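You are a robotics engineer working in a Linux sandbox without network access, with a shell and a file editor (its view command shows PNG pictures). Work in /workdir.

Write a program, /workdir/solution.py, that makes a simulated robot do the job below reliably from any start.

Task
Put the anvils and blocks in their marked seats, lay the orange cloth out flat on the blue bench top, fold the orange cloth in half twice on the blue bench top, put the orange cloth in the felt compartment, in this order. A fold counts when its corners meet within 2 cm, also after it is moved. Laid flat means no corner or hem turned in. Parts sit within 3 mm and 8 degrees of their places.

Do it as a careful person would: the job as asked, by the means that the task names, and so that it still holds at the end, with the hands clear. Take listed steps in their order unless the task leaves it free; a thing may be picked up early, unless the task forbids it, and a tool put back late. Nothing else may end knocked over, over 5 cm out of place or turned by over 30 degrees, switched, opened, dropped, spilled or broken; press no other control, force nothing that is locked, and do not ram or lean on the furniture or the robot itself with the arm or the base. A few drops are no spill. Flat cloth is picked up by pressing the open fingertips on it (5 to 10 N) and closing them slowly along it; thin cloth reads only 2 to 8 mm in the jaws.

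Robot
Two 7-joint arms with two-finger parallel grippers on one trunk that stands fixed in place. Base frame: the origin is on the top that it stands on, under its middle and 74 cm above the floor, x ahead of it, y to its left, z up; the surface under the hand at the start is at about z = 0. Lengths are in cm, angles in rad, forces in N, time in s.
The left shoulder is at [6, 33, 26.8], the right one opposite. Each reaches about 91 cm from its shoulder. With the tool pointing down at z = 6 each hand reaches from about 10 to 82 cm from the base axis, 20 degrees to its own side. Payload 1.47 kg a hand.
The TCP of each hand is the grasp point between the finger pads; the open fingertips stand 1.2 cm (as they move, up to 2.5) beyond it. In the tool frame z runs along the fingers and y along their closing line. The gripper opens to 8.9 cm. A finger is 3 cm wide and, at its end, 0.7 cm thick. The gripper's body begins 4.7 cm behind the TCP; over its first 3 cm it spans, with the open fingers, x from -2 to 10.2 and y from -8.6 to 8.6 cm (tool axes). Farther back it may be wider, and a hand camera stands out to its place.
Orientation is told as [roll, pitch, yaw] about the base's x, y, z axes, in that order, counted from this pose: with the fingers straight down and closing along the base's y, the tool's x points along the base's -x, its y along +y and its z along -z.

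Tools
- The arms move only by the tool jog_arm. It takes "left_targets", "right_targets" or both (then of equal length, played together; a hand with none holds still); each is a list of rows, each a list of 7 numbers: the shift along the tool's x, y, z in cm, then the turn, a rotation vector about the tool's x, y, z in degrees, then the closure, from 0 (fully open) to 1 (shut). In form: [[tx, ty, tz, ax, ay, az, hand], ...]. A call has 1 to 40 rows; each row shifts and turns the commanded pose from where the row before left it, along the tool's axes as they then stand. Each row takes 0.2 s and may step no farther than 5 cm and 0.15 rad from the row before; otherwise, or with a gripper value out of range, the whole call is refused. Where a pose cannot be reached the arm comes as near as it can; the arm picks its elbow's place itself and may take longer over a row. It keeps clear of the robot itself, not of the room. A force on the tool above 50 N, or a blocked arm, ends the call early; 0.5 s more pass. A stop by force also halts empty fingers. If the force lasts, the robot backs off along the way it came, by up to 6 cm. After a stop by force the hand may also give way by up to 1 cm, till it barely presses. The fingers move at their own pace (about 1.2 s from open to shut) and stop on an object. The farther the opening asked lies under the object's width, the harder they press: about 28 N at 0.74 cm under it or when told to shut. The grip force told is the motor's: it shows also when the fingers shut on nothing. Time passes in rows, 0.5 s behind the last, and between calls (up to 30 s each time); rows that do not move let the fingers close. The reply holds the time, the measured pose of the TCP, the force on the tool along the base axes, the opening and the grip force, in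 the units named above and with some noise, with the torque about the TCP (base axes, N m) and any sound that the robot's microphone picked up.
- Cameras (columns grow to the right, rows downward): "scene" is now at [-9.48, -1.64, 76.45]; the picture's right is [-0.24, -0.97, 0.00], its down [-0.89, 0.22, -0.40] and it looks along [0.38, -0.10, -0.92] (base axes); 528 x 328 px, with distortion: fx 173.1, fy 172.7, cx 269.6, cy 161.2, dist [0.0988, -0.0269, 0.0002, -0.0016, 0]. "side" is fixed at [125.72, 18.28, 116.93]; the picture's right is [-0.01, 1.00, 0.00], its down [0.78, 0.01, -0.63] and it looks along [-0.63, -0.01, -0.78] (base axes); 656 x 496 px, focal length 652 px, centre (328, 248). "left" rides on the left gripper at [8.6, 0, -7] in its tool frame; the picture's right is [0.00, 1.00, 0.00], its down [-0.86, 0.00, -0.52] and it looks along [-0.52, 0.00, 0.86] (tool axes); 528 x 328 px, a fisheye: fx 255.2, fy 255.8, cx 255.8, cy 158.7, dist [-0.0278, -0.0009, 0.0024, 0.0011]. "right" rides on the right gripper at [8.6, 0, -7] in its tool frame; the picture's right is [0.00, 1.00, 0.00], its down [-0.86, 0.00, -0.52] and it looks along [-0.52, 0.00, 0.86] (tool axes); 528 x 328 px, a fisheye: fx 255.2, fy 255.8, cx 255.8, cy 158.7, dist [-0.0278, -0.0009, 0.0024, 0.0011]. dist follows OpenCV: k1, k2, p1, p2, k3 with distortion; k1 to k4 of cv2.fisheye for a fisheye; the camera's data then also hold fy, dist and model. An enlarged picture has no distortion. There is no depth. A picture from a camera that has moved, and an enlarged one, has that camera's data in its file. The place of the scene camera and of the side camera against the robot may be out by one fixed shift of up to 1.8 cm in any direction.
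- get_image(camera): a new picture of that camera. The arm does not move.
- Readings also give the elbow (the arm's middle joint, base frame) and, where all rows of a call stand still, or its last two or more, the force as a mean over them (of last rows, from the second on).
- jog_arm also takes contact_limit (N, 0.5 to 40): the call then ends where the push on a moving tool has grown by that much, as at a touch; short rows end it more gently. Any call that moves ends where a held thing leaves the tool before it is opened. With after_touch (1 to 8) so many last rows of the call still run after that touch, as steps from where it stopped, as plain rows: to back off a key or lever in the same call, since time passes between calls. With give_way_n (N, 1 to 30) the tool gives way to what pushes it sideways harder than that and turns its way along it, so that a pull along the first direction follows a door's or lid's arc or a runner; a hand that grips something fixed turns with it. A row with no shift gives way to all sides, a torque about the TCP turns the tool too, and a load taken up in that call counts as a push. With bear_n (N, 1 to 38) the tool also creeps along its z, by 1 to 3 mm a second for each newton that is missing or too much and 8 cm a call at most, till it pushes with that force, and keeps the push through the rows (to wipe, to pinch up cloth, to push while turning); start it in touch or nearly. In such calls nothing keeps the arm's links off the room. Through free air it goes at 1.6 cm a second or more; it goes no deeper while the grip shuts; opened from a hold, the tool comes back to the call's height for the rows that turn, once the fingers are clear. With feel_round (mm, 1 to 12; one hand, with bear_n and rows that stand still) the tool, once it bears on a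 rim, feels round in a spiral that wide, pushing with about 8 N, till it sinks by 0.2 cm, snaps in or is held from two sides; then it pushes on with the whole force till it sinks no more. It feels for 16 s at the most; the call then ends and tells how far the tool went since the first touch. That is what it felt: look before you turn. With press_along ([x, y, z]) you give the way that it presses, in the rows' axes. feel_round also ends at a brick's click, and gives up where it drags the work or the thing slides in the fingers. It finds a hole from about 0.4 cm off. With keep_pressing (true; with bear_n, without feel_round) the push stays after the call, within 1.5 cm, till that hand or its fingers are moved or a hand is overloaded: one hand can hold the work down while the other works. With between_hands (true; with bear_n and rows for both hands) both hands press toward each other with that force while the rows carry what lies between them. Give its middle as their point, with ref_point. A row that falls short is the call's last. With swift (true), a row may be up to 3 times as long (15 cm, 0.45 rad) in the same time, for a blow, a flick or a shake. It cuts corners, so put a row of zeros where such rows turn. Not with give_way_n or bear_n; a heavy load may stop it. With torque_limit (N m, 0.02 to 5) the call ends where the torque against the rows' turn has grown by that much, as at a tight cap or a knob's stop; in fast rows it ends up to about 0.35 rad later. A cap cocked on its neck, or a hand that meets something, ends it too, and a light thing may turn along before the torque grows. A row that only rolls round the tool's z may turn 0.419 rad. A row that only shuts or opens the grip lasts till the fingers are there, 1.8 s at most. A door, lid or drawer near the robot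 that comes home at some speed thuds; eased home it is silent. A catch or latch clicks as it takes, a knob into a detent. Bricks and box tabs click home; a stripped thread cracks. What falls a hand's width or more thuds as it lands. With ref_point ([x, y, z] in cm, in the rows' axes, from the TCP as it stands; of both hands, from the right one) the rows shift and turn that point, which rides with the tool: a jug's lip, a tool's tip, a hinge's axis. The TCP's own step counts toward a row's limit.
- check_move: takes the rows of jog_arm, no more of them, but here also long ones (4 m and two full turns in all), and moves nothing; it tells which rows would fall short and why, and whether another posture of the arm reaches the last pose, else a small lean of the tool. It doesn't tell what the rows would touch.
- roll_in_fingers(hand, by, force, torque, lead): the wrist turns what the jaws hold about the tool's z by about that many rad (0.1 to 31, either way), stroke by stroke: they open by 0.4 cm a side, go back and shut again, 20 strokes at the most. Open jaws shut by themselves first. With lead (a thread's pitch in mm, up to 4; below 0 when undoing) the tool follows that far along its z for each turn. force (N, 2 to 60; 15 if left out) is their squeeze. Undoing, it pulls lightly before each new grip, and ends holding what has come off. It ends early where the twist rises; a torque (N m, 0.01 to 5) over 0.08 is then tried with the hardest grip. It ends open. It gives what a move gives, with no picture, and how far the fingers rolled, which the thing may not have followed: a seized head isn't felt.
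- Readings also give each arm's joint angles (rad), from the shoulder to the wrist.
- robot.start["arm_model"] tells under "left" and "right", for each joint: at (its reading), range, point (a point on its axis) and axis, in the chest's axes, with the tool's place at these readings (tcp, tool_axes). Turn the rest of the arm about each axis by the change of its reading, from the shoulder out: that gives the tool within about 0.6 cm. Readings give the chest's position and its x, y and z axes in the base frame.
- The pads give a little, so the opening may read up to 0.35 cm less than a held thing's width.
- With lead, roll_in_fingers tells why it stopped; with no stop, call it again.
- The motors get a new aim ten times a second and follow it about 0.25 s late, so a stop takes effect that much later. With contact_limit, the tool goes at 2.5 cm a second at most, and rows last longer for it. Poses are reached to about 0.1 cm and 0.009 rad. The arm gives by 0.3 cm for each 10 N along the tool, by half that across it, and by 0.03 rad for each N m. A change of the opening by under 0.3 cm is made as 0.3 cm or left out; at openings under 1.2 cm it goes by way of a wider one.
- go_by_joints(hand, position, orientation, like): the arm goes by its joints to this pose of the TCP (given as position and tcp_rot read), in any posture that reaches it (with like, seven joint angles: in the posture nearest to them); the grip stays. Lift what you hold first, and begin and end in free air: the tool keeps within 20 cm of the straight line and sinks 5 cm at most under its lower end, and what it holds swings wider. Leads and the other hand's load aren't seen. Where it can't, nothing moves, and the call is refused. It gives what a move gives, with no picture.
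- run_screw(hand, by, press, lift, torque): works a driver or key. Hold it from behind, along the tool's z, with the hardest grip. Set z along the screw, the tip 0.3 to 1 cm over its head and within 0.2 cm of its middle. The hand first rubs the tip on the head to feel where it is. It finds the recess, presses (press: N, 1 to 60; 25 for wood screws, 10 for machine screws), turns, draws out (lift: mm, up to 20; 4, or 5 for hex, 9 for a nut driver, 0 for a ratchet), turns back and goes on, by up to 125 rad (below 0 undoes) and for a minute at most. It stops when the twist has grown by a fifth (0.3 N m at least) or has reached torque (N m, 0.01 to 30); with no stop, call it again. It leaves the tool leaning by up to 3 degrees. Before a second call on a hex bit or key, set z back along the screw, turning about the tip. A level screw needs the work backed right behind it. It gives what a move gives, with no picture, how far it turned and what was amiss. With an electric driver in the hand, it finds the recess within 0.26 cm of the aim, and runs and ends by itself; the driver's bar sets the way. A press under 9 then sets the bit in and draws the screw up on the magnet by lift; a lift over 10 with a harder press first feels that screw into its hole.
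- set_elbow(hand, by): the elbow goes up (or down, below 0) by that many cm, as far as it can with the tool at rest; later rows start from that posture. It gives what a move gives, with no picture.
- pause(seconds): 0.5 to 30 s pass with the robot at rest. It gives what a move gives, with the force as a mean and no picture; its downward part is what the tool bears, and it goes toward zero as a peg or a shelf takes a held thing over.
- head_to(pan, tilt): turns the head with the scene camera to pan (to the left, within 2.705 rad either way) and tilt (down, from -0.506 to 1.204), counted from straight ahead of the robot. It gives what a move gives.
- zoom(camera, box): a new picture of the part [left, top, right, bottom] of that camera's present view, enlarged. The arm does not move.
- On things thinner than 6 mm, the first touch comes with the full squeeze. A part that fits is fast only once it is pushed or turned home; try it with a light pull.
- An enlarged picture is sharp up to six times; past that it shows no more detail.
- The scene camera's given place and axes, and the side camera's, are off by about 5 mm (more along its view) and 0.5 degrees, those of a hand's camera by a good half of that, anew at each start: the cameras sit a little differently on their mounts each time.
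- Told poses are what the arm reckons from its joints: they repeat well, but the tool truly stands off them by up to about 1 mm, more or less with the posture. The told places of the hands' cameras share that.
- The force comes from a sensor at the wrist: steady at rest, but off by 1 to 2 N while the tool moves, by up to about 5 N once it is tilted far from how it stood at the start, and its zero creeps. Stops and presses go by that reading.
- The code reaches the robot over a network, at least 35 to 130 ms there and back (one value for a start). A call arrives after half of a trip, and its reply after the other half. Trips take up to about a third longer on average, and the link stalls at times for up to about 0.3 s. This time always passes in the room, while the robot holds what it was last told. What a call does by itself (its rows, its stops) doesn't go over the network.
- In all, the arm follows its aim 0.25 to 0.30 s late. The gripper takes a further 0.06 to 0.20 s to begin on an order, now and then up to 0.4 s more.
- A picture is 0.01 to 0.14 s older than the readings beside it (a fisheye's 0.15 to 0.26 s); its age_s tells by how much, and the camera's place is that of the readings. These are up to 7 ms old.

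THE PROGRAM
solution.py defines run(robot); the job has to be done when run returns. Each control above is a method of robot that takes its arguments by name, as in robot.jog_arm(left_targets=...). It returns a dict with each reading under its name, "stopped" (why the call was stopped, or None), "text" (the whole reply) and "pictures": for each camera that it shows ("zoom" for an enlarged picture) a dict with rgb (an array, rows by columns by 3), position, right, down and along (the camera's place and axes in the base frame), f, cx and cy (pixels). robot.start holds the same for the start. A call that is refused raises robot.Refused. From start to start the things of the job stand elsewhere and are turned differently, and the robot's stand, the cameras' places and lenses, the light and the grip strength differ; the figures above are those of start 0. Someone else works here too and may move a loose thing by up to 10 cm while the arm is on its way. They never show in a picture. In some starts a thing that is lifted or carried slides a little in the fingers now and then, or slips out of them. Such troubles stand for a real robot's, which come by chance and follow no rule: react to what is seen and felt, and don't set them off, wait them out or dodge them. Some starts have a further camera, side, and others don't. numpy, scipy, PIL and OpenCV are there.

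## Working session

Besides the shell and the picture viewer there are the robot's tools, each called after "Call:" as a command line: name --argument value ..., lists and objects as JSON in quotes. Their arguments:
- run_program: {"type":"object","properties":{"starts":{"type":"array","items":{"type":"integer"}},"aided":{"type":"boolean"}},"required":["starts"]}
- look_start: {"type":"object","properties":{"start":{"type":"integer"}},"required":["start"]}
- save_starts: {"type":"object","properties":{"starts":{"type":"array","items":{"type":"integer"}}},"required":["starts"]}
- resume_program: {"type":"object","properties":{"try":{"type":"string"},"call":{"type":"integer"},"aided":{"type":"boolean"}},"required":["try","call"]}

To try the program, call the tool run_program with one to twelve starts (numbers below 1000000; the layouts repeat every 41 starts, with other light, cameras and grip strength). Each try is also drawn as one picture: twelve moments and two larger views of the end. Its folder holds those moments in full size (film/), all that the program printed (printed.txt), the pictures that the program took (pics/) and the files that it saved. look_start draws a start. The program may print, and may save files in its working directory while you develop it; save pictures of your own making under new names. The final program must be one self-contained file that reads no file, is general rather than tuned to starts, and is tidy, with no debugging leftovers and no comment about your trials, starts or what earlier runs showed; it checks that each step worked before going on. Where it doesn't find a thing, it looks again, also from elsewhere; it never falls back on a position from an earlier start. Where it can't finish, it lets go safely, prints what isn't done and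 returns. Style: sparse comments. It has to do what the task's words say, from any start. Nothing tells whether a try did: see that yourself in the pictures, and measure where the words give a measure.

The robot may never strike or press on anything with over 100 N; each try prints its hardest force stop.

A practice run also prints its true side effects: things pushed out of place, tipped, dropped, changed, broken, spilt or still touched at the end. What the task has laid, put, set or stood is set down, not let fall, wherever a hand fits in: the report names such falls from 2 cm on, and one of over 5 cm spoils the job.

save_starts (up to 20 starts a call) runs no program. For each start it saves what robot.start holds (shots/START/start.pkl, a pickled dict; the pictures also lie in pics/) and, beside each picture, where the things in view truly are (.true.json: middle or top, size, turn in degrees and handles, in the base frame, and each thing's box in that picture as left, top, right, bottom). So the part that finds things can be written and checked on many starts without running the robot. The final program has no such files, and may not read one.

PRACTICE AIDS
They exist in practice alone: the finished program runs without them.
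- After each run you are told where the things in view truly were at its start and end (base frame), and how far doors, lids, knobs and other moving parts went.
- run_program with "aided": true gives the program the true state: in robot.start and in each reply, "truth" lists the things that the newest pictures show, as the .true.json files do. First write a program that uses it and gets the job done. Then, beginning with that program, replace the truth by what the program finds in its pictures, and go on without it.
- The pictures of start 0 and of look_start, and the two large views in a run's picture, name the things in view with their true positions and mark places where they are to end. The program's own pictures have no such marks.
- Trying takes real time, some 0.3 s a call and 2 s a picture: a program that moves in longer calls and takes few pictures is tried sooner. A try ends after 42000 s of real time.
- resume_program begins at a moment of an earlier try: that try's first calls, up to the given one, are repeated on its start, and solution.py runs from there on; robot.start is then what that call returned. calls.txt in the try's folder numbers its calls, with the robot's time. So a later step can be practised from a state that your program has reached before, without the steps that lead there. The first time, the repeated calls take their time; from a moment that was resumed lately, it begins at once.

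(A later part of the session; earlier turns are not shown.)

```bash
cd /workdir; cat src/fold.py
```

```text
BITE, CARRY_PITCH = 2.0, 0.65
TRAIN = 24.1
# The lower pad lifts a drooping hem along its arc, or it would fold it under: way outward, height and opening.
SCOOP = [(0.5, -2.0, 4.6), (1.0, -1.5, 4.0), (1.3, -0.9, 3.4), (1.4, -0.3, 2.8), (1.4, 0.1, 2.4), (1.3, 0.2, 2.4), (0.8, 0.2, 2.4),
         (0.3, 0.2, 2.4), *[(0, 0.2, width) for width in (2.4, 1.6, 0.8, 0, 0, 0)]]


def layer_corners(view, corner, inward, screens):
    """Where corners of cloth show in a view from in front, the clearest first: two sharp edges run inward round a bright wedge."""
    grid, angles = pixel_grid([220, 220]), np.radians(np.arange(-30, 31, 7.5))
    places = corner + 0.3 * UP + (grid * 0.04 - 3.2) @ [level(heading(inward) + s * np.pi / 4) for s in (-1, 1)]
    red, _, blue = np.moveaxis(sample(blur(view.rgb, 0.9), view.project(places)), -1, 0)
    tone = np.log(red + 40) - 0.3 * np.log(blue + 40)
    slope, legs = np.dstack([cv2.Scharr(tone, -1, *d) / 32 for d in ((1, 0), (0, 1))]), {}
    for order, angle in product((1, -1), angles):
        along, across = level(angle)[:2][::order], level(angle + np.pi / 2)[:2][::order]
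        rise = np.float32(slope @ across)
        edge = rise - 1.5 * np.abs(slope @ along) - np.max([sample(rise, grid + across * s) for s in (-2.5, 2.5)], 0).clip(0)
        edge = cv2.dilate(np.float32(np.clip(edge / 0.025, 0, 1)), np.ones((2, 2)))
        ahead, behind = (np.mean([sample(edge, grid + along * s) for s in steps], 0) for steps in (range(2, 9), range(-9, -3)))
        legs[order, angle] = ahead - 0.3 * behind
    score = blur(np.max([np.minimum(legs[1, a], legs[-1, b]) for a, b in product(angles, repeat=2) if -0.7 < a + b < 0.45], 0), 1)
    on_cloth = np.roll(red - blue, (-4, -4), (0, 1)) > 0.3 * np.percentile(red - blue, 90)
    peaks = (score == ndimage.maximum_filter(score, 13)) & (score > 0.55) & on_cloth
    found = places[peaks][np.argsort(-score[peaks])]
    return found[in_sight(view, found, 12) & ~hidden(screens, view.pose.p, found, -0.15)]


def clasp_pose(tips, outward, pitch, width=0.0):
    """The right hand pitched over to take a hem between its jaws; tips is the end of the lower pad."""
    axes = tool_axes(heading(outward) - np.pi / 2, -outward * pitch)
    return tips_at(tips + axes[:, 1] * np.sign(axes[2, 1]) * width / 2, axes, width)


class Flip(Hold):
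    """The end of the once folded cloth: the left hand pinches it beside the spine, the right clasps its open corner.

    The last entry of a station tells how far that end is turned over.
    """

    TURNED = 9.4

    def __init__(self, rig, corner, inset, gape):
        super().__init__(rig, {"left": (corner([inset, BITE, 0]), corner.R[:, 0])}, [1], gape)
        self.hands, self.inset, self.station[4] = list(HANDS), inset, 0

    def widen(self, by):
        super().widen(by)
        self.inset -= by

    def tools(self, station):
        tips, along, roll = station[:3], level(station[3]), np.pi * station[4] / self.TURNED
        lean = lean_to_reach(self.rig.shoulder["left"], tips) - along * 0.45 * np.sin(roll)
        apart, slant = self.inset - BITE - 0.3 - 0.6 * np.sin(roll), np.pi / 4 - roll / 2
        return {"left": tips_at(tips, tool_axes(station[3] - np.pi / 2 - roll, lean)),
                "right": tips_at(tips - along * apart, tool_axes(station[3] + np.pi - slant, level(station[3] + slant) * CARRY_PITCH))}

    def over(self, far, way):
        """Stations by how far the fingers are short of the far corner's hem, their height and the share of the turn."""
        return [np.array([*far([self.inset - 0.55, -short, z]), heading(far.R[:, 0]), self.TURNED * share]) for short, z, share in way]


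class Folding(Spreading):
    """Spreads the cloth, folds it twice and lays it on the felt.

    For a fold the cloth is hung up by one end, its free half is laid down backward, and the held end is brought forward onto it.
    """

    def side_pinch(self, outline, side, offset):
        """A pinch across one side of the outline, offset along it from its middle."""
        outward, middle = outline.facing(*side), outline.at(side).mean(0)
        axes = np.array([np.cross(UP, outward), outward])
        hem = np.polyfit(*axes @ (outline.stretch(*side)[10:-10] - middle).T, 1)
        return middle + [offset, np.polyval(hem, offset) - GAPE - ON_HEM] @ axes, outward

    def turning_point(self, hold, hem, outward):
        return hold.at(hem - outward * (TRAIN - hold.depth), 12, outward)

    def first_holds(self, outline):
        outward, hem = -self.across, self.place(-1, -5)
        side = max(outline.sides, key=lambda side: outline.facing(*side) @ self.way(-80))
        half = min(outline.length(*side) + 0.4, CLOTH_SIDE) / 2 - FINGER_IN
        hold = Hold(self.rig, {h: self.side_pinch(outline, side, SIDE[h] * half) for h in HANDS}, (1, 1), GAPE)
        hold.neat, drop, turning_point = True, CLOTH_SIDE - hold.depth, self.turning_point(hold, hem, outward)
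        yield self.over_brink(hold, outward, drop, [turning_point])
        hold.descent = [hold.at(hem - outward * 9, 12, outward), turning_point]
        yield hold.hang(hold.at(hem + outward * 9, drop + 3.2, outward))

    def free_corner(self, hand, guess, outward, sideways, bluntest):
        """Where a corner of the cloth's free end lies, or None if it is cut off or its layers have come apart."""
        view, axes = self.rig.close_up(hand, guess, 7), np.array([outward, sideways])
        points = view.on_level(np.argwhere(cloth_mask(view, self.site))[::3, ::-1], 0.2)
        points = points[~hidden(self.obstacles + view.fingers, view.pose.p, points, 0.3)] - guess
        points = points[(np.abs(points) < 6).all(1)] @ axes.T
        if len(points) < 200:
            return None
        a, b = points.T
        aside = np.percentile(b[a > np.percentile(a, 99.9) - 3.5], 99.8)
        corner = np.array([np.percentile(a[b > aside - 3.5], 99.8), aside])
        cut = corner.sum() - np.percentile(a + b, 99.98)
        split = norm(points[(a + 0.4 * b).argmax()] - points[(0.4 * a + b).argmax()])
        debug("corner", dict(keep=1, view=view, case=self.site.case), hand, self.site.case.inv()(guess + corner @ axes), *corner, cut, split, cloth_truth(self))
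        return guess + corner @ axes if cut < bluntest and split < 2.0 and norm(corner) < 4 else None

    def free_end(self, hold, bluntest):
        """The left and the right corner that lie before the hands, or None if they are not lying straight."""
        outward, corners = level(hold.station[3]), []
        for h in HANDS:
            sideways = np.cross(UP, outward) * hold.side * SIDE[h]
            guess = at_height(hold.mouth(h, hold.station), 0) + outward * (TRAIN - hold.depth) + sideways * FINGER_IN
            corners.append(self.free_corner(h if h in hold.pinching else "left", guess, outward, sideways, bluntest))
            if corners[-1] is None:
                return None
        hem, axis = corners[0] - corners[1], unit(at_height(np.mean(corners, 0) - hold.station[:3], 0))
        debug("square", norm(hem) - hold.span - 2 * FINGER_IN, hem @ axis)
        return corners if abs(norm(hem) - hold.span - 2 * FINGER_IN) < 2 and abs(hem @ axis) < 1.7 else None

    def lay_back(self, hold, bluntest):
        """Hang the cloth up and lay its free half down; gives that half's corners."""
        self.trail, self.held = None, []
        for way_up in (hold.rise, hold.rise[-2:], hold.rise[-2:]):
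            self.carry(hold, way_up)
            self.tighten(hold)
            self.carry(hold, hold.descent, 3, rest=3)
            corners = self.free_end(hold, bluntest)
            if corners:
                return corners
            debug("ACT", "re")
        self.follow(hold, glide([hold.station, hold.at(hold.station[:3] - 6 * level(hold.station[3]), 1.5)]))
        raise Trouble("the cloth's free end would not lie straight")

    def bring_over(self, hold, hem, outward, ground):
        """Carry the held end forward until it is at hem, and pin it there."""
        short = hold.depth - 1.3
        self.carry(hold, [hold.at(hem - outward * (short + by), z, outward) for by, z in ((6.5, 10.5), (1.5, 4.5), (0, 2.1))], 2.2)
        self.trail, self.last_seen, hold.ground = outward, hem - outward * CLOTH_SIDE / 4, ground
        self.land(hold)

    def corners_apart(self, stacks):
        """The hands that see corners which do not meet; a stack is its place, its number of corners, its diagonal and the view's heading."""
        rig, apart = self.rig, []
        goals = {h: camera_pose(place, 18, heading(self.way(sight)), 0.75) for h, (place, _, _, sight) in stacks.items()}
        rig.move({h: rig.route(h, goal, 8) for h, goal in goals.items()}, FULL_OPEN, step=4.8, swing=0.14, rest=2)
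        for h, (place, count, diagonal, _) in stacks.items():
            view = rig.close_up(h, place + self.way(diagonal), 4.5)
            corners = layer_corners(view, place, self.way(diagonal), self.obstacles)[:count]
            spread = norm(corners[:, None] - corners).max() if len(corners) else np.inf
            debug("front", dict(keep=1, view=view, case=self.site.case, corner=place, inward=self.way(diagonal)), h, len(corners), "SPREAD", float(spread), fold_error(15 if max(s[1] for s in stacks.values()) > 2 else 31), cloth_truth(self))
            if spread > 1.93:
                apart.append(h)
        return apart

    def inspect(self, stacks):
        """Make sure that the corners meet, if need be after pressing them flat."""
        apart = self.corners_apart(stacks)
        if len(stacks) == 2 and apart:
            self.look_from_above(self.last_seen, 20)
        for hand in apart:
            place, count, diagonal, _ = stacks[hand]
            self.pat(hand, place + self.way(diagonal) + UP * count * LAYER, -self.way(diagonal), 2.5)
            if len(apart) == 2:
                self.look_from_above(self.last_seen, 20)
        if apart and self.corners_apart(stacks):
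            raise Trouble("the cloth's corners do not meet")

    def checked(self, outline, length):
        debug("FOLDED", fold_error(length))
        if not (outline.is_rectangle(length, CLOTH_SIDE / 2, 2.2) and 0.935 < outline.share * 2 * CLOTH_SIDE / length < 1.11):
            raise Trouble("the cloth's layers do not lie evenly")
        return outline

    def first_fold(self, hold):
        """Hang the cloth up by one hem, lay its free half down backward and bring the hem forward onto it."""
        debug("ACT", "f1")
        self.pinch(hold, 0.8)
        left, right = self.lay_back(hold, 1.4)
        line, hem = unit(left - right), (left + right) / 2
        self.bring_over(hold, hem + line * (0.05 + 0.4 * (hold.station[:3] - hem) @ line), np.cross(line, UP), 0)
        self.unpinch(hold, hold.gape + 0.2)
        self.inspect({"left": (left, 2, 135, 135), "right": (right, 2, 45, 45)})
        return self.checked(self.look(20, 0.3), CLOTH_SIDE)

    def slide(self, spot, layers, facing, shift, spin=0.0, lift=True):
        """Press the open fingertips on the folded cloth and move it over the bench as one piece."""
        rig = self.rig
        self.press_on(Hold(rig, {"left": (at_height(spot, (layers + 1) * LAYER / 2), facing)}, [-1], 7.0, sweep=0), 7.0)
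        start, shares = rig.pose("left"), np.linspace(0, 1, int(max(norm(shift) / 1.5, abs(spin) / 0.13)) + 5)
        rig.move({"left": [Pose(start.p + at_height(shift * s, -0.15), turn(UP * spin * s) @ start.R) for s in shares]}, swing=0.149, rest=1)
        debug("slid", rig.force("left"))
        if lift:
            rig.stroke({"left": np.outer([0.5, 1.5, 4], UP)}, [7.0] * 3)

    def corner_of(self, outline, way):
        """The corner from which one side runs about along way and the other to the left of that, and the first side's length."""
        end, edge = (max(outline.sides, key=lambda side: outline.facing(*side) @ -w) for w in (way, np.cross(UP, way)))
        way = -unit(np.cross(outline.facing(*edge), UP) * outline.length(*edge) + outline.facing(*end) * outline.length(*end))
        corner = Pose(outline.at(end[1]), turn(UP * heading(way)))
        points = corner.inv()(outline.points)
        least = points[norm(points) < 3.5].min(0)
        return Pose(corner(least), corner.R), points[points[:, 1] < 5, 0].max() - least[0]

    def line_up(self, outline, layers, way, press):
        """Slide the folded cloth until its open corner lies at the bench's edge; gives that corner and the cloth's width."""
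        length, spot, facing = 2 * CLOTH_SIDE / layers, -9, self.way(8)
        for _ in range(4):
            corner, width = self.corner_of(outline, way)
            goal = Pose(self.place(spot, self.brink + 1.2), turn(UP * heading(facing)))
            spin = wrap(heading(facing) - heading(corner.R[:, 0]))
            if abs(spin) < 0.09 and norm(goal.p - corner.p) < 2.2:
                return corner, width
            self.slide(corner(press), layers, self.way(175 - np.degrees(max(spin, 0))), goal(press) - corner(press), spin)
            self.last_seen, way = (goal @ corner.inv())(outline.middle), level(heading(facing) - 0.3 * spin)
            outline = self.checked(self.look(8 + 0.4 * length), length)
            self.brink = self.find_brink(outline.view, spot)
        raise Trouble("the cloth would not slide to the bench's edge")

    def clasp(self, outline, layers, way, press, bite):
        """Slide the open corner off the bench's edge into the right hand's waiting jaws, which take it along its diagonal."""
        rig, length = self.rig, 2 * CLOTH_SIDE / layers
        for _ in range(3):
            corner, width = self.line_up(outline, layers, way, press)
            inward, back, tips = corner.R[:, 1], -corner.R @ level(np.pi / 4), corner([bite, bite, 0])
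            shift = inward * ((self.place(0, self.brink - 0.7) - tips - 1.55 * np.cross(back, UP)) @ self.across) / (inward @ self.across)
            debug("edge", self.brink, self.site.case.inv()(corner.p), np.degrees(heading(corner.R[:, 0]) - heading(self.along)), width, norm(shift))
            waiting = clasp_pose(tips + shift - 2.2 * UP, back, 1.3, 4.6)
            beside = waiting.shifted(-2.5 * self.across)
            if not (rig.move({"right": rig.route("right", beside.shifted(9 * UP), 14) + [beside.shifted(4.5 * UP)]}, 4.6, rest=1)
                    and rig.move({"right": [beside, waiting]}, step=0.5, contact_limit=12, rest=2)):
                raise Trouble("the right hand did not get to the bench's edge")
            debug("waiting", rig.force("right"), rig.state["right_joint angles"], rig.pose("right").p - waiting.p)
            fingers = inward if layers == 2 else self.way(170)
            self.slide(corner(press), layers, fingers, shift, lift=False)
            debug("hand", dict(keep=1, view=rig.close_up("right", tips + shift, 5), case=self.site.case), cloth_truth(self))
            scoop = [clasp_pose(tips + shift + back * by + UP * z, back, 1.3, w).p - waiting.p for by, z, w in SCOOP]
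            rig.stroke({"right": scoop}, [w for *_, w in SCOOP])
            debug("clasped", rig.width("right"), rig.force("right"))
            debug("hand", dict(keep=1, view=rig.close_up("right", tips + shift, 4), case=self.site.case), cloth_truth(self))
            if layers / 2 + 0.4 < rig.width("right") / LAYER < 2.3 * layers:
                return corner.shifted(shift), width
            rig.move({"right": waiting}, 4.6, rest=4)
            rig.stroke({"left": [*np.linspace(0, -shift, 7), *(np.outer([0.5, 1.5, 4], UP) - shift)]}, [7.0] * 10)
            outline, way = self.checked(self.look(8 + 0.4 * length), length), corner.R[:, 0]
        raise Trouble("the right hand did not catch the cloth's corner")

    def unclasp(self, outward):
        way = (0, 0.3), (0, 0.6), (0, 0.7), (0.5, 0.7), (1.5, 0.8), (2.5, 1.1), (3.3, 1.8), (3.8, 3), (3.9, 6)
        self.rig.stroke({"right": [outward * by + UP * z for by, z in way]}, [2.0] * len(way))

    def take_end(self, outline):
        """Turn the strip to lie across the bench and take hold of its end; gives the hold and the far open corner."""
        rig = self.rig
        corner, width = self.clasp(outline, 2, self.across, [8.5, 14.5, 0], BITE)
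        inward = corner.R @ level(np.pi / 4)
        rig.move({"right": clasp_pose(corner([BITE + 0.45, BITE + 0.45, 1.4]), -inward, CARRY_PITCH)})
        rig.stroke(dict.fromkeys(HANDS, np.outer(np.linspace(0, 10.5, 12), inward)), dict(left=[7.0] * 12, right=[0] * 12))
        rig.stroke({"left": np.outer([0.5, 1.5, 4], UP)}, [7.0] * 3)
        corner, along, forward = corner.shifted(10.5 * inward), corner.R[:, 0], corner.R[:, 1]
        debug("peek", self, corner([8, 15, 0]), self.site.case.inv()(corner.p))
        self.last_seen = corner([8, 15, 0])
        for inset, gape in (V.get("pinch", (3.9, 3.4)), (4.4, 3.7), (5.0, 4.1)):
            above = Flip(rig, corner, width - inset, gape).jaws("left", 7).shifted(9 * UP)
            rig.move({"left": rig.route("left", above, 9)}, 7, step=4.8, swing=0.14, rest=3)
            spine = self.free_corner("left", corner([width, 0, 0]), -forward, along, 2.2)
            corner = corner if spine is None else Pose(spine - width * along, corner.R)
            hold = Flip(rig, corner, width - inset, gape)
            try:
                self.pinch(hold, 0.9)
                debug("hand", dict(keep=1, view=rig.close_up("left", hold.station[:3], 5)))
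                return hold, corner.shifted(CLOTH_SIDE * forward)
            except Trouble as trouble:
                print(trouble)
                debug("hand", dict(keep=1, view=rig.close_up("left", hold.station[:3], 5)))
        raise Trouble("the left hand did not catch the first fold")

    def stroke_out(self, hold):
        """While the right hand pins the turned end, the left lets go and strokes it flat toward the spine."""
        rig, along = self.rig, level(hold.station[3])
        tool, mouth = rig.pose("left"), at_height(hold.station[:3], 0)
        way = [(0, 1.0, 0), (0, 0.8, 1.2), (-0.2, 0.8, 2.2), (-0.4, 0.8, 3), (-0.5, 0.6, 3), (-0.5, 0.4, 3), (-0.5, 0.2, 3),
               *[(by, 0.2, 3) for by in (-0.5, *np.linspace(-0.5, 2.6, 8), 2.6)]]
        left = [tips_at(mouth + along * (by + w / 2) + UP * z, tool_axes(tool_yaw(tool.R)), w).p - tool.p for by, z, w in way]
        rig.stroke(dict(left=left, right=np.outer(np.minimum(np.arange(len(way)) / 5, 1), -0.88 * UP)),
                   dict(left=[w for *_, w in way], right=[0] * len(way)))

    def second_fold(self, outline):
        """Turn one end over onto the other like a page, aiming anew at the far corner on the way."""
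        debug("ACT", "f2")
        rig, (hold, far) = self.rig, self.take_end(outline)
        along, forward, apex = far.R[:, 0], far.R[:, 1], V.get("apex", 13.2)
        for hand, way in (("left", [(29, 2.5, 0.06), (26.4, 6.5, 0.25), (21.2, apex - 1.5, 0.4), (16, apex, 0.5)]),
                          ("right", [(11, apex - 2.7, 0.66), (7.5, 7.3, 0.8)]), ("right", [(4.2, 3.8, 0.92)])):
            self.carry(hold, hold.over(far, way), 1.5, rest=2)
            seen = self.free_corner(hand, far([2 * (hand == "left"), 0, 0]), forward, -along, 2.2)
            far = far if seen is None else Pose(seen, far.R)
        self.carry(hold, hold.over(far, [(BITE + 0.45, 1.4, 1)]), 1.5, rest=2)
        debug("hand", dict(keep=1, view=rig.close_up("left", hold.station[:3], 7)))
        self.stroke_out(hold)
        debug("peek", self, far([8, -8, 0]), rig.force("left"), rig.force("right"))
        rig.stroke({"right": [0.3 * UP, 0.65 * UP]}, [0, 0])
        self.unclasp(unit(forward - along))
        debug("joints", rig.state["right_joint angles"], self.site.case.inv()(rig.state["right_elbow"]), rig.state["left_joint angles"])
        rig.stroke({"left": np.outer([0.5, 2, 5], UP)}, [3] * 3)
        debug("peek", self, far([8, -8, 0]))
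        self.last_seen = far([8, -8, 0])
        self.inspect({"right": (far.p, 4, -35, -15)})
        return self.checked(self.look(14, 0.3), CLOTH_SIDE / 2)

    def stow(self, outline):
        """Take the packet by its four corners, so that they stay together, and lay it on the felt."""
        debug("ACT", "st")
        rig, felt, outward = self.rig, self.site.case(FELT), self.way(-45)
        frame, _ = self.clasp(outline, 4, -self.across, [7.9, 8.5, 0], 2.3)
        corner, back, drop = frame.p, -frame.R @ level(np.pi / 4), 18
        rig.stroke({"left": np.outer([0.5, 1.5, 4], UP)}, [7.0] * 3)
        rig.move({"left": rig.route("left", Pose(self.place(-3, 12) + 28 * UP, tool_axes(heading(-self.across))))})
        up = [clasp_pose(corner - back * by + UP * z, back, pitch) for by, z, pitch in ((5, 5, 1.0), (10, 14, 0.6))]
        up.append(clasp_pose(self.place(-9, -13) + UP * (drop + 9), self.way(255), 0.45))
        over, down = ([clasp_pose(felt + outward * by + UP * z, outward, 0.45) for by, z in way] for way in
                      (((-4, drop + 7), (-10, drop + 4), (-10.5, drop + 1.5)), ((-6, drop - 1.6), (2, 9), (6.1, 3.4), (7.5, 1.6))))
        self.trail = None
        for way, step, rest in ((up, 2.5, 0), (over, 2, 3), (down, 1.5, 1)):
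            arrived = rig.move({"right": way}, step=step, rest=rest)
            self.last_seen = rig.pose("right").p
            debug("peek", self, rig.pose("right").p, rig.width("right"), rig.force("right"))
            if not (arrived and self.holds("right")):
                if self.holds("right") and self.last_seen[2] > 9:
                    rig.move({"right": rig.route("right", clasp_pose(self.place(-8, -5) + 2 * UP, back, 0.45), self.last_seen[2])}, step=2.5)
                raise Trouble("the cloth did not get to the felt")
        self.unclasp(outward)
        debug("peek", self, felt + 8 * outward)
        self.pat("right", felt + 10.4 * outward + 4 * LAYER * UP, outward, 1.5)
        self.inspect({"right": (felt + 10.5 * outward, 4, 135, 135)})
        self.last_seen = felt
        outline = self.checked(self.look(14, FELT[2] + 0.3), CLOTH_SIDE / 2)
        debug("STOWED", np.abs(self.site.case.inv()(outline.points) - FELT).max(0), fold_error(15))
        if np.any(np.abs(self.site.case.inv()(outline.points) - FELT)[:, :2] > FELT_HALF + 0.3):
            raise Trouble("the cloth is not inside the felt compartment")

    def run(self):
        while True:
            self.steps_done = 0
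            hold = self.spread(lambda outline: self.first_feasible(self.first_holds(outline)))
            try:
                self.steps_done = 1
                packet = self.second_fold(self.first_fold(hold))
                self.steps_done = 2
                return self.stow(packet)
            except (Trouble, self.rig.robot.Refused) as trouble:
                self.recover(trouble)
```

```bash
cd /workdir; cat src/cloth.py
```

```text
CLOTH_SIDE, LAYER = 31.2, 0.11
GAPE, FINGER_IN, ON_HEM = 4.1, 1.7, 1.1
PATIENCE = 1500


def cloth_mask(view, site):
    """The cloth's pixels; against the wood of the case only its full colour tells it apart."""
    tones, pixels = colours(view.rgb), pixel_grid(view.size)[::2, ::2]
    ground = view.on_level(pixels, 0)
    felt = np.all([np.abs(site.case.inv()(view.on_level(pixels, z)) - FELT)[..., :2] < FELT_HALF - 0.3 for z in (FELT[2], CASE_TOP)], (0, 3))
    wood, near = (mask.repeat(2, 0).repeat(2, 1) for mask in
                  (hidden(CASE.placed(site.case), view.pose.p, ground, 0.8) & ~felt, site.bench.depth(ground) > -60))
    plain = is_orange(view.rgb) & near & ~wood
    hue, saturation, value = np.median(tones[:, plain], 1) if plain.sum() > 3000 else (27, 0.72, 0.9)
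    full = (np.abs(tones[0] - hue) < 5) & (tones[1] > 0.86 * saturation) & (tones[2] > 0.6 * value) & near
    return ndimage.binary_opening(plain | ndimage.binary_opening(full, np.ones((7, 7))), iterations=2)


class Outline:
    """The cloth's outline on the bench, anticlockwise in even steps; its marks are where it bends."""

    STEP = 0.25

    def __init__(self, view, pixels, z):
        points = view.on_level(pixels, z) * [1, 1, 0]
        if cv2.contourArea(np.float32(points[:, :2]), True) < 0:
            points = points[::-1]
        points = ndimage.gaussian_filter1d(points, 1.5, 0, mode="wrap")
        way = np.cumsum(norm(points - np.roll(points, 1, 0)))
        steps = np.arange(0, way[-1], self.STEP)
        self.points = np.array([np.interp(steps, way, c, period=way[-1]) for c in points.T]).T
        self.view, self.z = view, z
        self.share, self.middle = area(self.points) / CLOTH_SIDE ** 2, (self.points.min(0) + self.points.max(0)) / 2
        ahead, behind = np.roll(self.points, -8, 0) - self.points, self.points - np.roll(self.points, 8, 0)
        bend = wrap(heading(ahead.T) - heading(behind.T))
        self.marks = np.flatnonzero((bend == ndimage.maximum_filter1d(bend, 21, mode="wrap")) & (bend > 0.3))
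        self.corners = max(combinations(self.marks, 4), key=lambda four: area(self.at(four)), default=(0, 1, 2, 3))
        self.sides = list(zip(self.corners, np.roll(self.corners, -1)))

    def at(self, marks):
        return self.points[np.asarray(marks) % len(self.points)]

    def depth(self, point):
        return cv2.pointPolygonTest(np.float32(self.points[:, :2]), (float(point[0]), float(point[1])), True)

    def edges(self, mark, near=3, far=20):
        """The directions in which the outline leaves a mark, ahead and behind."""
        return unit(self.at([mark + far, mark - far]) - self.at([mark + near, mark - near]))

    def angle(self, mark, near=3, far=20):
        ahead, behind = self.edges(mark, near, far)
        return (heading(behind) - heading(ahead)) % (2 * np.pi)

    def shading(self, mark):
        """How unevenly the cloth is lit just inside a mark."""
        patch = self.at(mark) + (pixel_grid([30, 30]) * 0.1 + 0.6) @ self.edges(mark, 1, 14) + UP * self.z
        tone = np.log(blur(sample(self.view.rgb, self.view.project(patch)).mean(-1), 1.5) + 5)
        return np.hypot(*np.gradient(tone, 0.1)).mean()

    def neatness(self, mark):
        """The log odds that a mark is one of the cloth's own corners, lying flat."""
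        bluntness = max(self.angle(mark, 0, 5) - 1.85, 0)
        return 1.8 - 3.8 * bluntness - 2 * abs(self.angle(mark, 2, 12) - np.pi / 2) - 4 * self.shading(mark)

    def length(self, first, last):
        return norm(self.at(last) - self.at(first))

    def facing(self, first, last):
        return unit(np.cross(self.at(last) - self.at(first), UP))

    def stretch(self, first, last):
        return self.at(first + np.arange((last - first) % len(self.points) + 1))

    def waviness(self, first, last):
        return np.abs((self.stretch(first, last) - self.at(first)) @ self.facing(first, last)).max()

    def is_rectangle(self, long, short, tolerance):
        lengths = sorted(self.length(*side) for side in self.sides)
        return (np.abs(np.subtract(lengths, [short, short, long, long])).max() < tolerance
                and max(self.waviness(*side) for side in self.sides) < tolerance)

    def faulty_corners(self, bluntest):
        """Those corners of the best fitting square that the cloth does not fill, each with its diagonal and what is cut off."""
        yaw = np.angle(sum(np.exp(4j * heading(self.facing(*side))) for side in self.sides)) / 4
        ways, points, faults = np.array([level(yaw + k * np.pi / 2) for k in range(4)]), self.points - self.middle, []
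        for pair in zip(ways, np.roll(ways, 1, 0)):
            corner, diagonal = np.percentile(points @ np.transpose(pair), 86, 0) @ pair, unit(sum(pair))
            mark = (points @ diagonal).argmax()
            cut = (corner - points[mark]) @ diagonal
            if cut > 1.4 or self.angle(mark, 0, 8) > bluntest:
                faults.append((self.middle + corner, diagonal, cut))
        return faults

    def is_flat(self, bluntest):
        return self.share > 0.95 and self.is_rectangle(CLOTH_SIDE - 0.4, CLOTH_SIDE - 0.4, 1.4) and not self.faulty_corners(bluntest)


def upright_reach(height):
    return np.sqrt(62.5 ** 2 - height ** 2) + 7.4


def lean_to_reach(shoulder, tips, stretch=0.0):
    """How far, and which way, the fingers must lean outward to get to a place."""
    out = at_height(tips - shoulder, 0)
    return unit(out) * max(norm(out) - upright_reach(tips[2]) - stretch, 0) / 26


def hands_apart(tools, shoulders):
    balls, radii = np.array([[0, 0, -11], [0, 0, -22], [8, 0, -10]]), np.array([5.5, 5.0, 2.9])
    gaps = norm(tools["left"](balls)[:, None] - tools["right"](balls)) - radii - radii[:, None]
    forearms = [norm((np.linspace(tools[h].p, shoulders[h], 30) - tools[OTHER[h]](balls[1]))[:, :2]).min() for h in HANDS]
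    return gaps.min() > 0.5 and min(forearms) > 10.5


def glide(waypoints, pace=3.4):
    """Stations along the waypoints, smoothed over the time of one swing of the hanging cloth."""
    way = np.r_[0, np.cumsum(norm(np.diff(waypoints, axis=0) * [1, 1, 1, 28, 3]) + 1e-6)]
    steps = np.clip(np.arange(-2, way[-1] // pace + 5) * way[-1] / (way[-1] // pace + 1), 0, way[-1])
    return np.array([np.convolve(np.interp(steps, way, c), np.ones(4) / 4, "valid") for c in np.transpose(waypoints)]).T


class Hold:
    """One pinch, or two side by side, that move as one.

    A pinch is given by its mouth, where the inner finger stands, and the way from there to the outer finger.
    A station is the mouths' middle, the heading of that way, and how much each hand is still turned to its own.
    """

    def __init__(self, rig, pinches, cameras, gape, sweep=1):
        self.rig, self.hands, self.gape, self.sweep = rig, list(pinches), gape, sweep
        self.depth, self.pinching = gape + ON_HEM, self.hands
        middle, outward = np.mean(list(pinches.values()), 0)
        half = pinches[self.hands[0]][0] - middle
        line = half if len(pinches) == 2 else np.cross(UP, outward)
        self.side = np.sign(np.cross(outward, line)[2])
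        self.span, self.ground = 2 * norm(half), middle[2]
        self.station = np.array([*middle, heading(line) - self.side * np.pi / 2, 1])
        self.yaws = {h: -camera * self.side * np.pi / 2 for h, camera in zip(pinches, cameras)}
        self.skews = {h: wrap(heading(way) - self.station[3]) for h, (_, way) in pinches.items()}
        self.rise, self.descent, self.idle, self.neat, self.trusts, self.cant = [], [], {}, False, {}, 0.0

    def widen(self, by):
        self.gape, self.depth = self.gape + by, self.depth + by
        self.station[:3] -= by * level(self.station[3])

    def at(self, point, z, outward=None):
        spin = 0 if outward is None else wrap(heading(outward) - self.station[3])
        return np.array([*at_height(point, z), self.station[3] + spin, 0])

    def mouth(self, hand, station):
        return station[:3] + level(station[3] + self.side * np.pi / 2) * SIDE[hand] * self.span / 2

    def tools(self, station):
        tools = {}
        for h in self.hands:
            tips, yaw = self.mouth(h, station), station[3] + station[4] * self.skews[h] + self.yaws[h]
            tools[h] = tips_at(tips, tool_axes(yaw, lean_to_reach(self.rig.shoulder[h], tips)))
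        return tools

    def jaws(self, hand, width):
        """The tool at the present station with both fingertips down; for reach it may only lean sideways."""
        facing = self.station[3] + self.station[4] * self.skews[hand]
        mouth, outward, sideways = self.mouth(hand, self.station), level(facing), level(facing + np.pi / 2)
        need = max((lean_to_reach(self.rig.shoulder[hand], mouth + outward * by, 0.7) for by in (0, self.sweep * self.gape / 2)), key=norm)
        roll = np.clip(need @ need / (need @ sideways + 1e-9), -0.6, 0.6)
        tips = mouth + outward * self.sweep * width / 2 + UP * 1.4 * abs(roll)
        return tips_at(tips, tool_axes(facing + self.yaws[hand], sideways * roll + outward * self.cant), width)

    def hang(self, top):
        shares = [[0, 0, 0.1, 0, 0], [0.1, 0.1, 0.35, 0.1, 0.3], [0.75, 0.75, 1, 0.9, 1], [1] * 5]
        self.rise = list(self.station + (top - self.station) * shares)
        return self

    def lay(self, end, forward, drop, travel):
        """Plan to hang the cloth up, drop long, and to draw it out over travel to the end."""
        steep = min(drop - 6, travel - 11)
        self.descent = [self.at(end - forward * left, z, forward) for left, z in ((steep + 4, steep + 3), (3, 3), (0, 2.5))]
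        return self.hang(self.at(end - forward * travel, drop + 4.5, forward))

    def feasible(self, obstacles):
        rig, stations = self.rig, glide([self.station, *self.rise, *self.descent], 6)
        path = [{h: self.jaws(h, self.gape) for h in self.hands}] + [self.tools(s) for s in stations]
        for h, tool in path[0].items():
            twists = np.unwrap([rig.wrist_turn(h, tools[h]) for tools in path])
            leans = [norm(tool_lean(tools[h].R)) for tools in path]
            nearest = min(norm((tools[h].p - rig.shoulder[h])[:2]) for tools in path)
            if np.abs(twists).max() > (2.8 if self.span > 16 else 3.45 if self.span else 2.97) or leans[0] > 0.36 or max(leans) > 0.7 or nearest < 25.5:
                debug("no", h, np.abs(twists).max(), leans[0], max(leans), nearest)
                return False
            if gap(obstacles, tool(gripper_points(self.gape)) + UP * 0.8) < 0.5:
                debug("no", h, "gap")
                return False
        return len(self.hands) == 1 or all(hands_apart(tools, rig.shoulder) for tools in path)


class ClothWork:
    """Looking at the cloth, pinching it, carrying it and setting it down."""

    def __init__(self, site):
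        self.site, self.rig = site, site.rig
        self.along, self.across = site.case.R[:, 0], site.case.R[:, 1]
        self.obstacles = CASE.placed(site.case) + ROBOT_FEET
        shoulder = site.case.inv()(self.rig.shoulder["right"])
        self.middle = site.case([max(shoulder[0] + 55.5, 17) + CLOTH_SIDE / 2, shoulder[1] + 7, 0])
        self.last_seen, self.missed = self.place(6, -5), []
        self.brink = self.find_brink(self.look_from_above(self.place(0, -20), 20), -5)
        debug("brink", self.brink, site.case.inv()(self.middle))

    def place(self, along, across):
        return self.middle + along * self.along + across * self.across

    def way(self, degrees):
        return level(heading(self.along) + np.radians(degrees))

    def look_from_above(self, middle, radius):
        rig, height = self.rig, min(1.6 * radius + 6, 45)
        out = at_height(middle + (0.3 * height - 6.5) * self.across - rig.shoulder["left"], 0)
        over = at_height(rig.shoulder["left"] + unit(out) * np.clip(norm(out), 22, upright_reach(height)), height)
        aside = self.site.case([-8 if norm(middle - self.site.case.p) < 16 else 4, -19, 21])
        goals = {"left": Pose(over, tool_axes(heading(-self.across))), "right": Pose(aside, tool_axes(heading(self.way(225))))}
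        if not rig.move({h: rig.route(h, goal, 10) for h, goal in goals.items()}, FULL_OPEN, step=4.8, swing=0.14, rest=2):
            for hand in HANDS[::-1]:
                rig.travel(hand, goals[hand])
        for hand, swivel in zip(HANDS, (1.5, 0.4)):
            if abs(rig.state[hand + "_joint angles"][2]) > swivel:
                rig.repose(hand, goals[hand])
        return rig.close_up("left", at_height(middle, 0), radius)

    def find_brink(self, view, spot):
        """How far across the bench its free edge lies: at the first marked change of colour, going outward."""
        offsets = np.arange(-17, -40, -0.05)
        strip = self.place(spot + np.arange(-7, 12, 0.5)[:, None], offsets[:, None, None])
        pixels = view.project(strip)
        clear = view.inside(pixels) & (sample(blur(cloth_mask(view, self.site), 2), pixels) < 0.01)
        clear &= ~hidden(view.fingers, view.pose.p, strip, 0.4)
        tones = np.log(sample(blur(view.rgb, 1), pixels) + 10)
        steps = np.where(clear[4:] & clear[:-4], norm(tones[4:] - tones[:-4]), 0)
        steps = np.percentile(ndimage.gaussian_filter1d(steps, 3, 0), 60, 1)
        marked = (steps == ndimage.maximum_filter1d(steps, 21)) & (steps > np.clip(0.3 * steps.max(), 0.035, 0.055))
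        if not marked.any():
            raise Trouble("the bench's edge was not found")
        debug("steps", steps[marked].round(3), np.median(steps))
        return offsets[marked.argmax() + 2]

    def look(self, radius=25, z=0.2, wary=False):
        """The cloth's whole outline, looked for first where it was left."""
        spots = [self.last_seen, self.place(12, -8), self.site.case(FELT), self.place(5, 18), self.place(28, 5)]
        for _ in range(8):
            if not spots:
                break
            view = self.look_from_above(spots.pop(0), radius)
            snagged = list(filter(self.snagged, HANDS)) if wary else []
            if snagged:
                self.shed(snagged[0])
                spots.insert(0, self.last_seen)
                continue
            found = blobs(cloth_mask(view, self.site))
            outline = found and Outline(view, found[0], z)
            if outline and outline.share > 0.04:
                debug("look", dict(keep=1, view=view, outline=outline.points, case=self.site.case, z=z), outline.share * 973.44, np.array([(outline.length(*s), outline.waviness(*s), outline.angle(s[0], 0, 8)) for s in outline.sides]).T.round(1).tolist(), cloth_truth(self))
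                self.last_seen = outline.middle
                if in_sight(view, outline.points + UP * z, 4).mean() > 0.995:
                    return outline
                spots.insert(0, outline.middle)
            radius = 29
        raise Trouble("the cloth was not found")

    def misses(self, place, within):
        return sum(norm((place - mouth)[:2]) < within for mouth in self.missed)

    def first_feasible(self, holds):
        for hold in holds:
            if max(self.misses(hold.mouth(h, hold.station), 1.2) for h in hold.hands) < 2 and hold.feasible(self.obstacles):
                return hold

    def touch_down(self, hold, width, routes):
        """Follow the routes down until the fingertips just bear."""
        rig = self.rig
        hold.idle = {h: rig.force(h)[2] for h in routes}
        if not rig.move(routes, width, step=4.8, swing=0.14, rest=2):
            raise Trouble("the fingers did not get down to the bench")
        for _ in range(3):
            light = [h for h in routes if rig.force(h)[2] - hold.idle[h] < 1]
            if light:
                rig.stroke({h: [UP * -0.18] * 3 for h in light}, [width] * 3)
        debug("down", {h: (rig.force(h), np.array(rig.state[h + "_wrist_torque"]) @ rig.pose(h).R) for h in routes}, list(hold.idle.values()))

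    def press_on(self, hold, width, run_up=0.0):
        """Set the fingertips on the cloth; gliding in over a run-up lays a curled edge down outward."""
        slope = (3, 1), (1.6, 1), (0.9, 0.95), (0.6, 0.7), (0.45, 0.35), (0.3, 0.05), (-0.06, 0)
        ways = {h: [hold.jaws(h, width).shifted(UP * z - share * run_up * level(hold.station[3])) for z, share in slope] for h in hold.pinching}
        self.touch_down(hold, width, {h: self.rig.route(h, way[0], 11) + way[1:] for h, way in ways.items()})

    def pat(self, hand, spot, outward, run_up):
        """Press a raised corner flat with the shut fingers."""
        rig = self.rig
        holds = [Hold(rig, {hand: (spot, outward)}, [camera], 0) for camera in (1, -1)]
        hold = self.first_feasible(sorted(holds, key=lambda h: abs(rig.wrist_turn(hand, h.jaws(hand, 0)) - rig.last_joint(hand))))
        if hold:
            debug("ACT", "i", self.site.case.inv()(spot))
            self.press_on(hold, 0, run_up)
            self.knead(hold, [0] * 10, 5, {hand: np.outer([0] * 7 + [0.6, 2, 5], UP)})

    def knead(self, hold, widths, force, shifts=None):
        """Work the jaws under a steady push while each inner fingertip keeps its place, but for the shifts."""
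        rig, ways = self.rig, {}
        for h in hold.pinching:
            start = hold.jaws(h, rig.opening[h]).p + UP * 0.05 * (force + hold.idle[h] - rig.force(h)[2])
            ways[h] = np.array([hold.jaws(h, width).p - start for width in widths]) + (shifts[h] if shifts else 0)
        rig.stroke(ways, list(widths))

    def pinch(self, hold, thickest=2.0):
        """Press the open fingertips on the cloth and close them along it, so that it rises between them in a ridge.

        A ridge that stands across the jaws is let out and made again, of another size.
        """
        rig, hands, missed = self.rig, hold.pinching, self.missed
        mouths = {h: hold.mouth(h, hold.station) for h in hands}
        self.missed = missed + list(mouths.values())
        for wider in (0.6, -1.0, None):
            self.press_on(hold, hold.gape, 1.3 * hold.neat)
            self.knead(hold, np.r_[np.linspace(hold.gape, 0, int(2 * hold.gape) + 1), 0, 0], 9)
            debug("closed", hold.gape, [(rig.width(h), float(rig.force(h)[2])) for h in hands])
            if max(map(rig.width, hands)) < thickest or not wider:
                break
            self.unpinch(hold, hold.gape)
            hold.widen(wider)
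        rig.stroke(dict.fromkeys(hands, np.outer([0.4, 1.0, 1.7], UP)), [0] * 3)
        hold.station[2] += 1.2
        debug("pinched", [rig.width(h) for h in hands], [round(float(norm(tool_lean(rig.pose(h).R))), 2) for h in hands])
        empty = [mouths[h] for h in hands if rig.width(h) < 1.1 * LAYER]
        self.missed = empty and missed + empty
        if empty:
            self.land(hold, 0)
            self.unpinch(hold, hold.gape)
            raise Trouble("the fingers did not catch the cloth")

    def unpinch(self, hold, width):
        """Open under a push, which draws the pinched ridge flat again."""
        lifts = np.outer([0] * 9 + [0.6, 2, 4], UP)
        self.knead(hold, np.r_[0, np.linspace(1.2, width, 6), [width] * 5], 8, dict.fromkeys(hold.pinching, lifts))

    def holds(self, hand):
        return self.rig.opening[hand] == 0 and self.rig.width(hand) > 0.6 * LAYER

    def follow(self, hold, stations, **options):
        path = [hold.tools(s) for s in stations]
        arrived = self.rig.move({h: [tools[h] for tools in path] for h in hold.hands}, step=4.9, swing=0.145, **options)
        hold.station = stations[-1 if arrived else np.argmin([norm(tools["left"].p - self.rig.pose("left").p) for tools in path])]
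        return arrived

    def carry(self, hold, waypoints, pace=3.4, **options):
        if not self.follow(hold, glide([hold.station, *waypoints], pace), **options) or not all(map(self.holds, hold.hands)):
            debug("lost", hold.station, [self.rig.width(h) for h in hold.hands])
            self.put_down(hold)
            raise Trouble("the cloth did not stay in the fingers")
        debug("peek", self, hold.station[:3], [self.rig.width(h) for h in hold.hands])

    def put_down(self, hold):
        """Lower what is still held onto the free part of the bench."""
        if any(map(self.holds, hold.hands)):
            spot, height = hold.station[:3], hold.station[2]
            if height > 13 or any(gap(self.obstacles, tool(gripper_points(6))) < 1 for tool in hold.tools(hold.at(spot, 1.5)).values()):
                spot = self.place(0, 10)
            self.follow(hold, glide([hold.station, hold.at(spot, min(height, 12)), hold.at(spot, 1.5)]))
        self.last_seen = hold.station[:3]

    def land(self, hold, back=0.6):
        """Set the pinches down a little backward, so that the edge before them lies outward, and harder on the inner fingers."""
        hold.cant = 0.008
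        way = UP * (hold.station[2] - hold.ground) + back * level(hold.station[3])
        hold.station = hold.station - np.r_[way, 0, 0]
        self.touch_down(hold, 0, {h: [hold.jaws(h, 0).shifted(way * s - UP * 0.03) for s in (0.75, 0.45, 0.2, 0)] for h in hold.pinching})

    def snagged(self, hand):
        """Whether cloth hangs from a finger of the raised, open hand."""
        view, tool = self.rig.picture(hand), self.rig.pose(hand)
        below = view.project(tool([[0, side * FULL_OPEN / 2, 4] for side in (1, -1)]))
        mask = cloth_mask(view, self.site)
        share = max(mask[norm(pixel_grid(view.size) - pixel) < 22].mean() for pixel in below)
        debug("snag", hand, share)
        return share > 0.25

    def shed(self, hand):
        """Free an open hand of the cloth that clings to it: draw the cloth out, pin it with the other hand and lift."""
        debug("ACT", "shed")
        rig, other, forward = self.rig, OTHER[hand], SIDE[hand] * self.across
        low = {h: Pose(self.place(-3, 2.5 + 6.2 * SIDE[h]) + 3.8 * UP, tool_axes(heading(-SIDE[h] * self.across))) for h in HANDS}
        rig.park(other)
        rig.move({hand: rig.route(hand, low[hand].shifted(22 * (UP - forward)), 32) + [low[hand]]}, 3, step=3)
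        rig.travel(other, low[other].shifted(UP), 4)
        rig.move({other: low[other].shifted(-2 * UP)}, step=0.5, contact_limit=12)
        debug("peek", self, low[hand].p, rig.force(other))
        rig.move({hand: low[hand].shifted(16 * UP + 6 * forward)}, step=1.5)
        debug("peek", self, low[hand].p, rig.force(other))
        rig.move({other: low[other].shifted(8 * UP)})
        self.last_seen = self.place(-3, 2.5)

    def let_go(self):
        """Open the shut hands and draw them back; one that is pitched over rises as its lower finger comes down."""
        widths, back = np.array([1.5, 3, 4.5, 6, 6, 6, 6, 6]), np.array([0, 0, 0, 0, 0, 0, 1, 3])
        axes = {h: self.rig.pose(h).R for h in HANDS if self.rig.opening[h] == 0}
        if axes:
            self.rig.stroke({h: np.outer(widths * (0.02 + abs(R[2, 1]) / 2), UP) - np.outer(back, R[:, 2]) for h, R in axes.items()}, list(widths))
```

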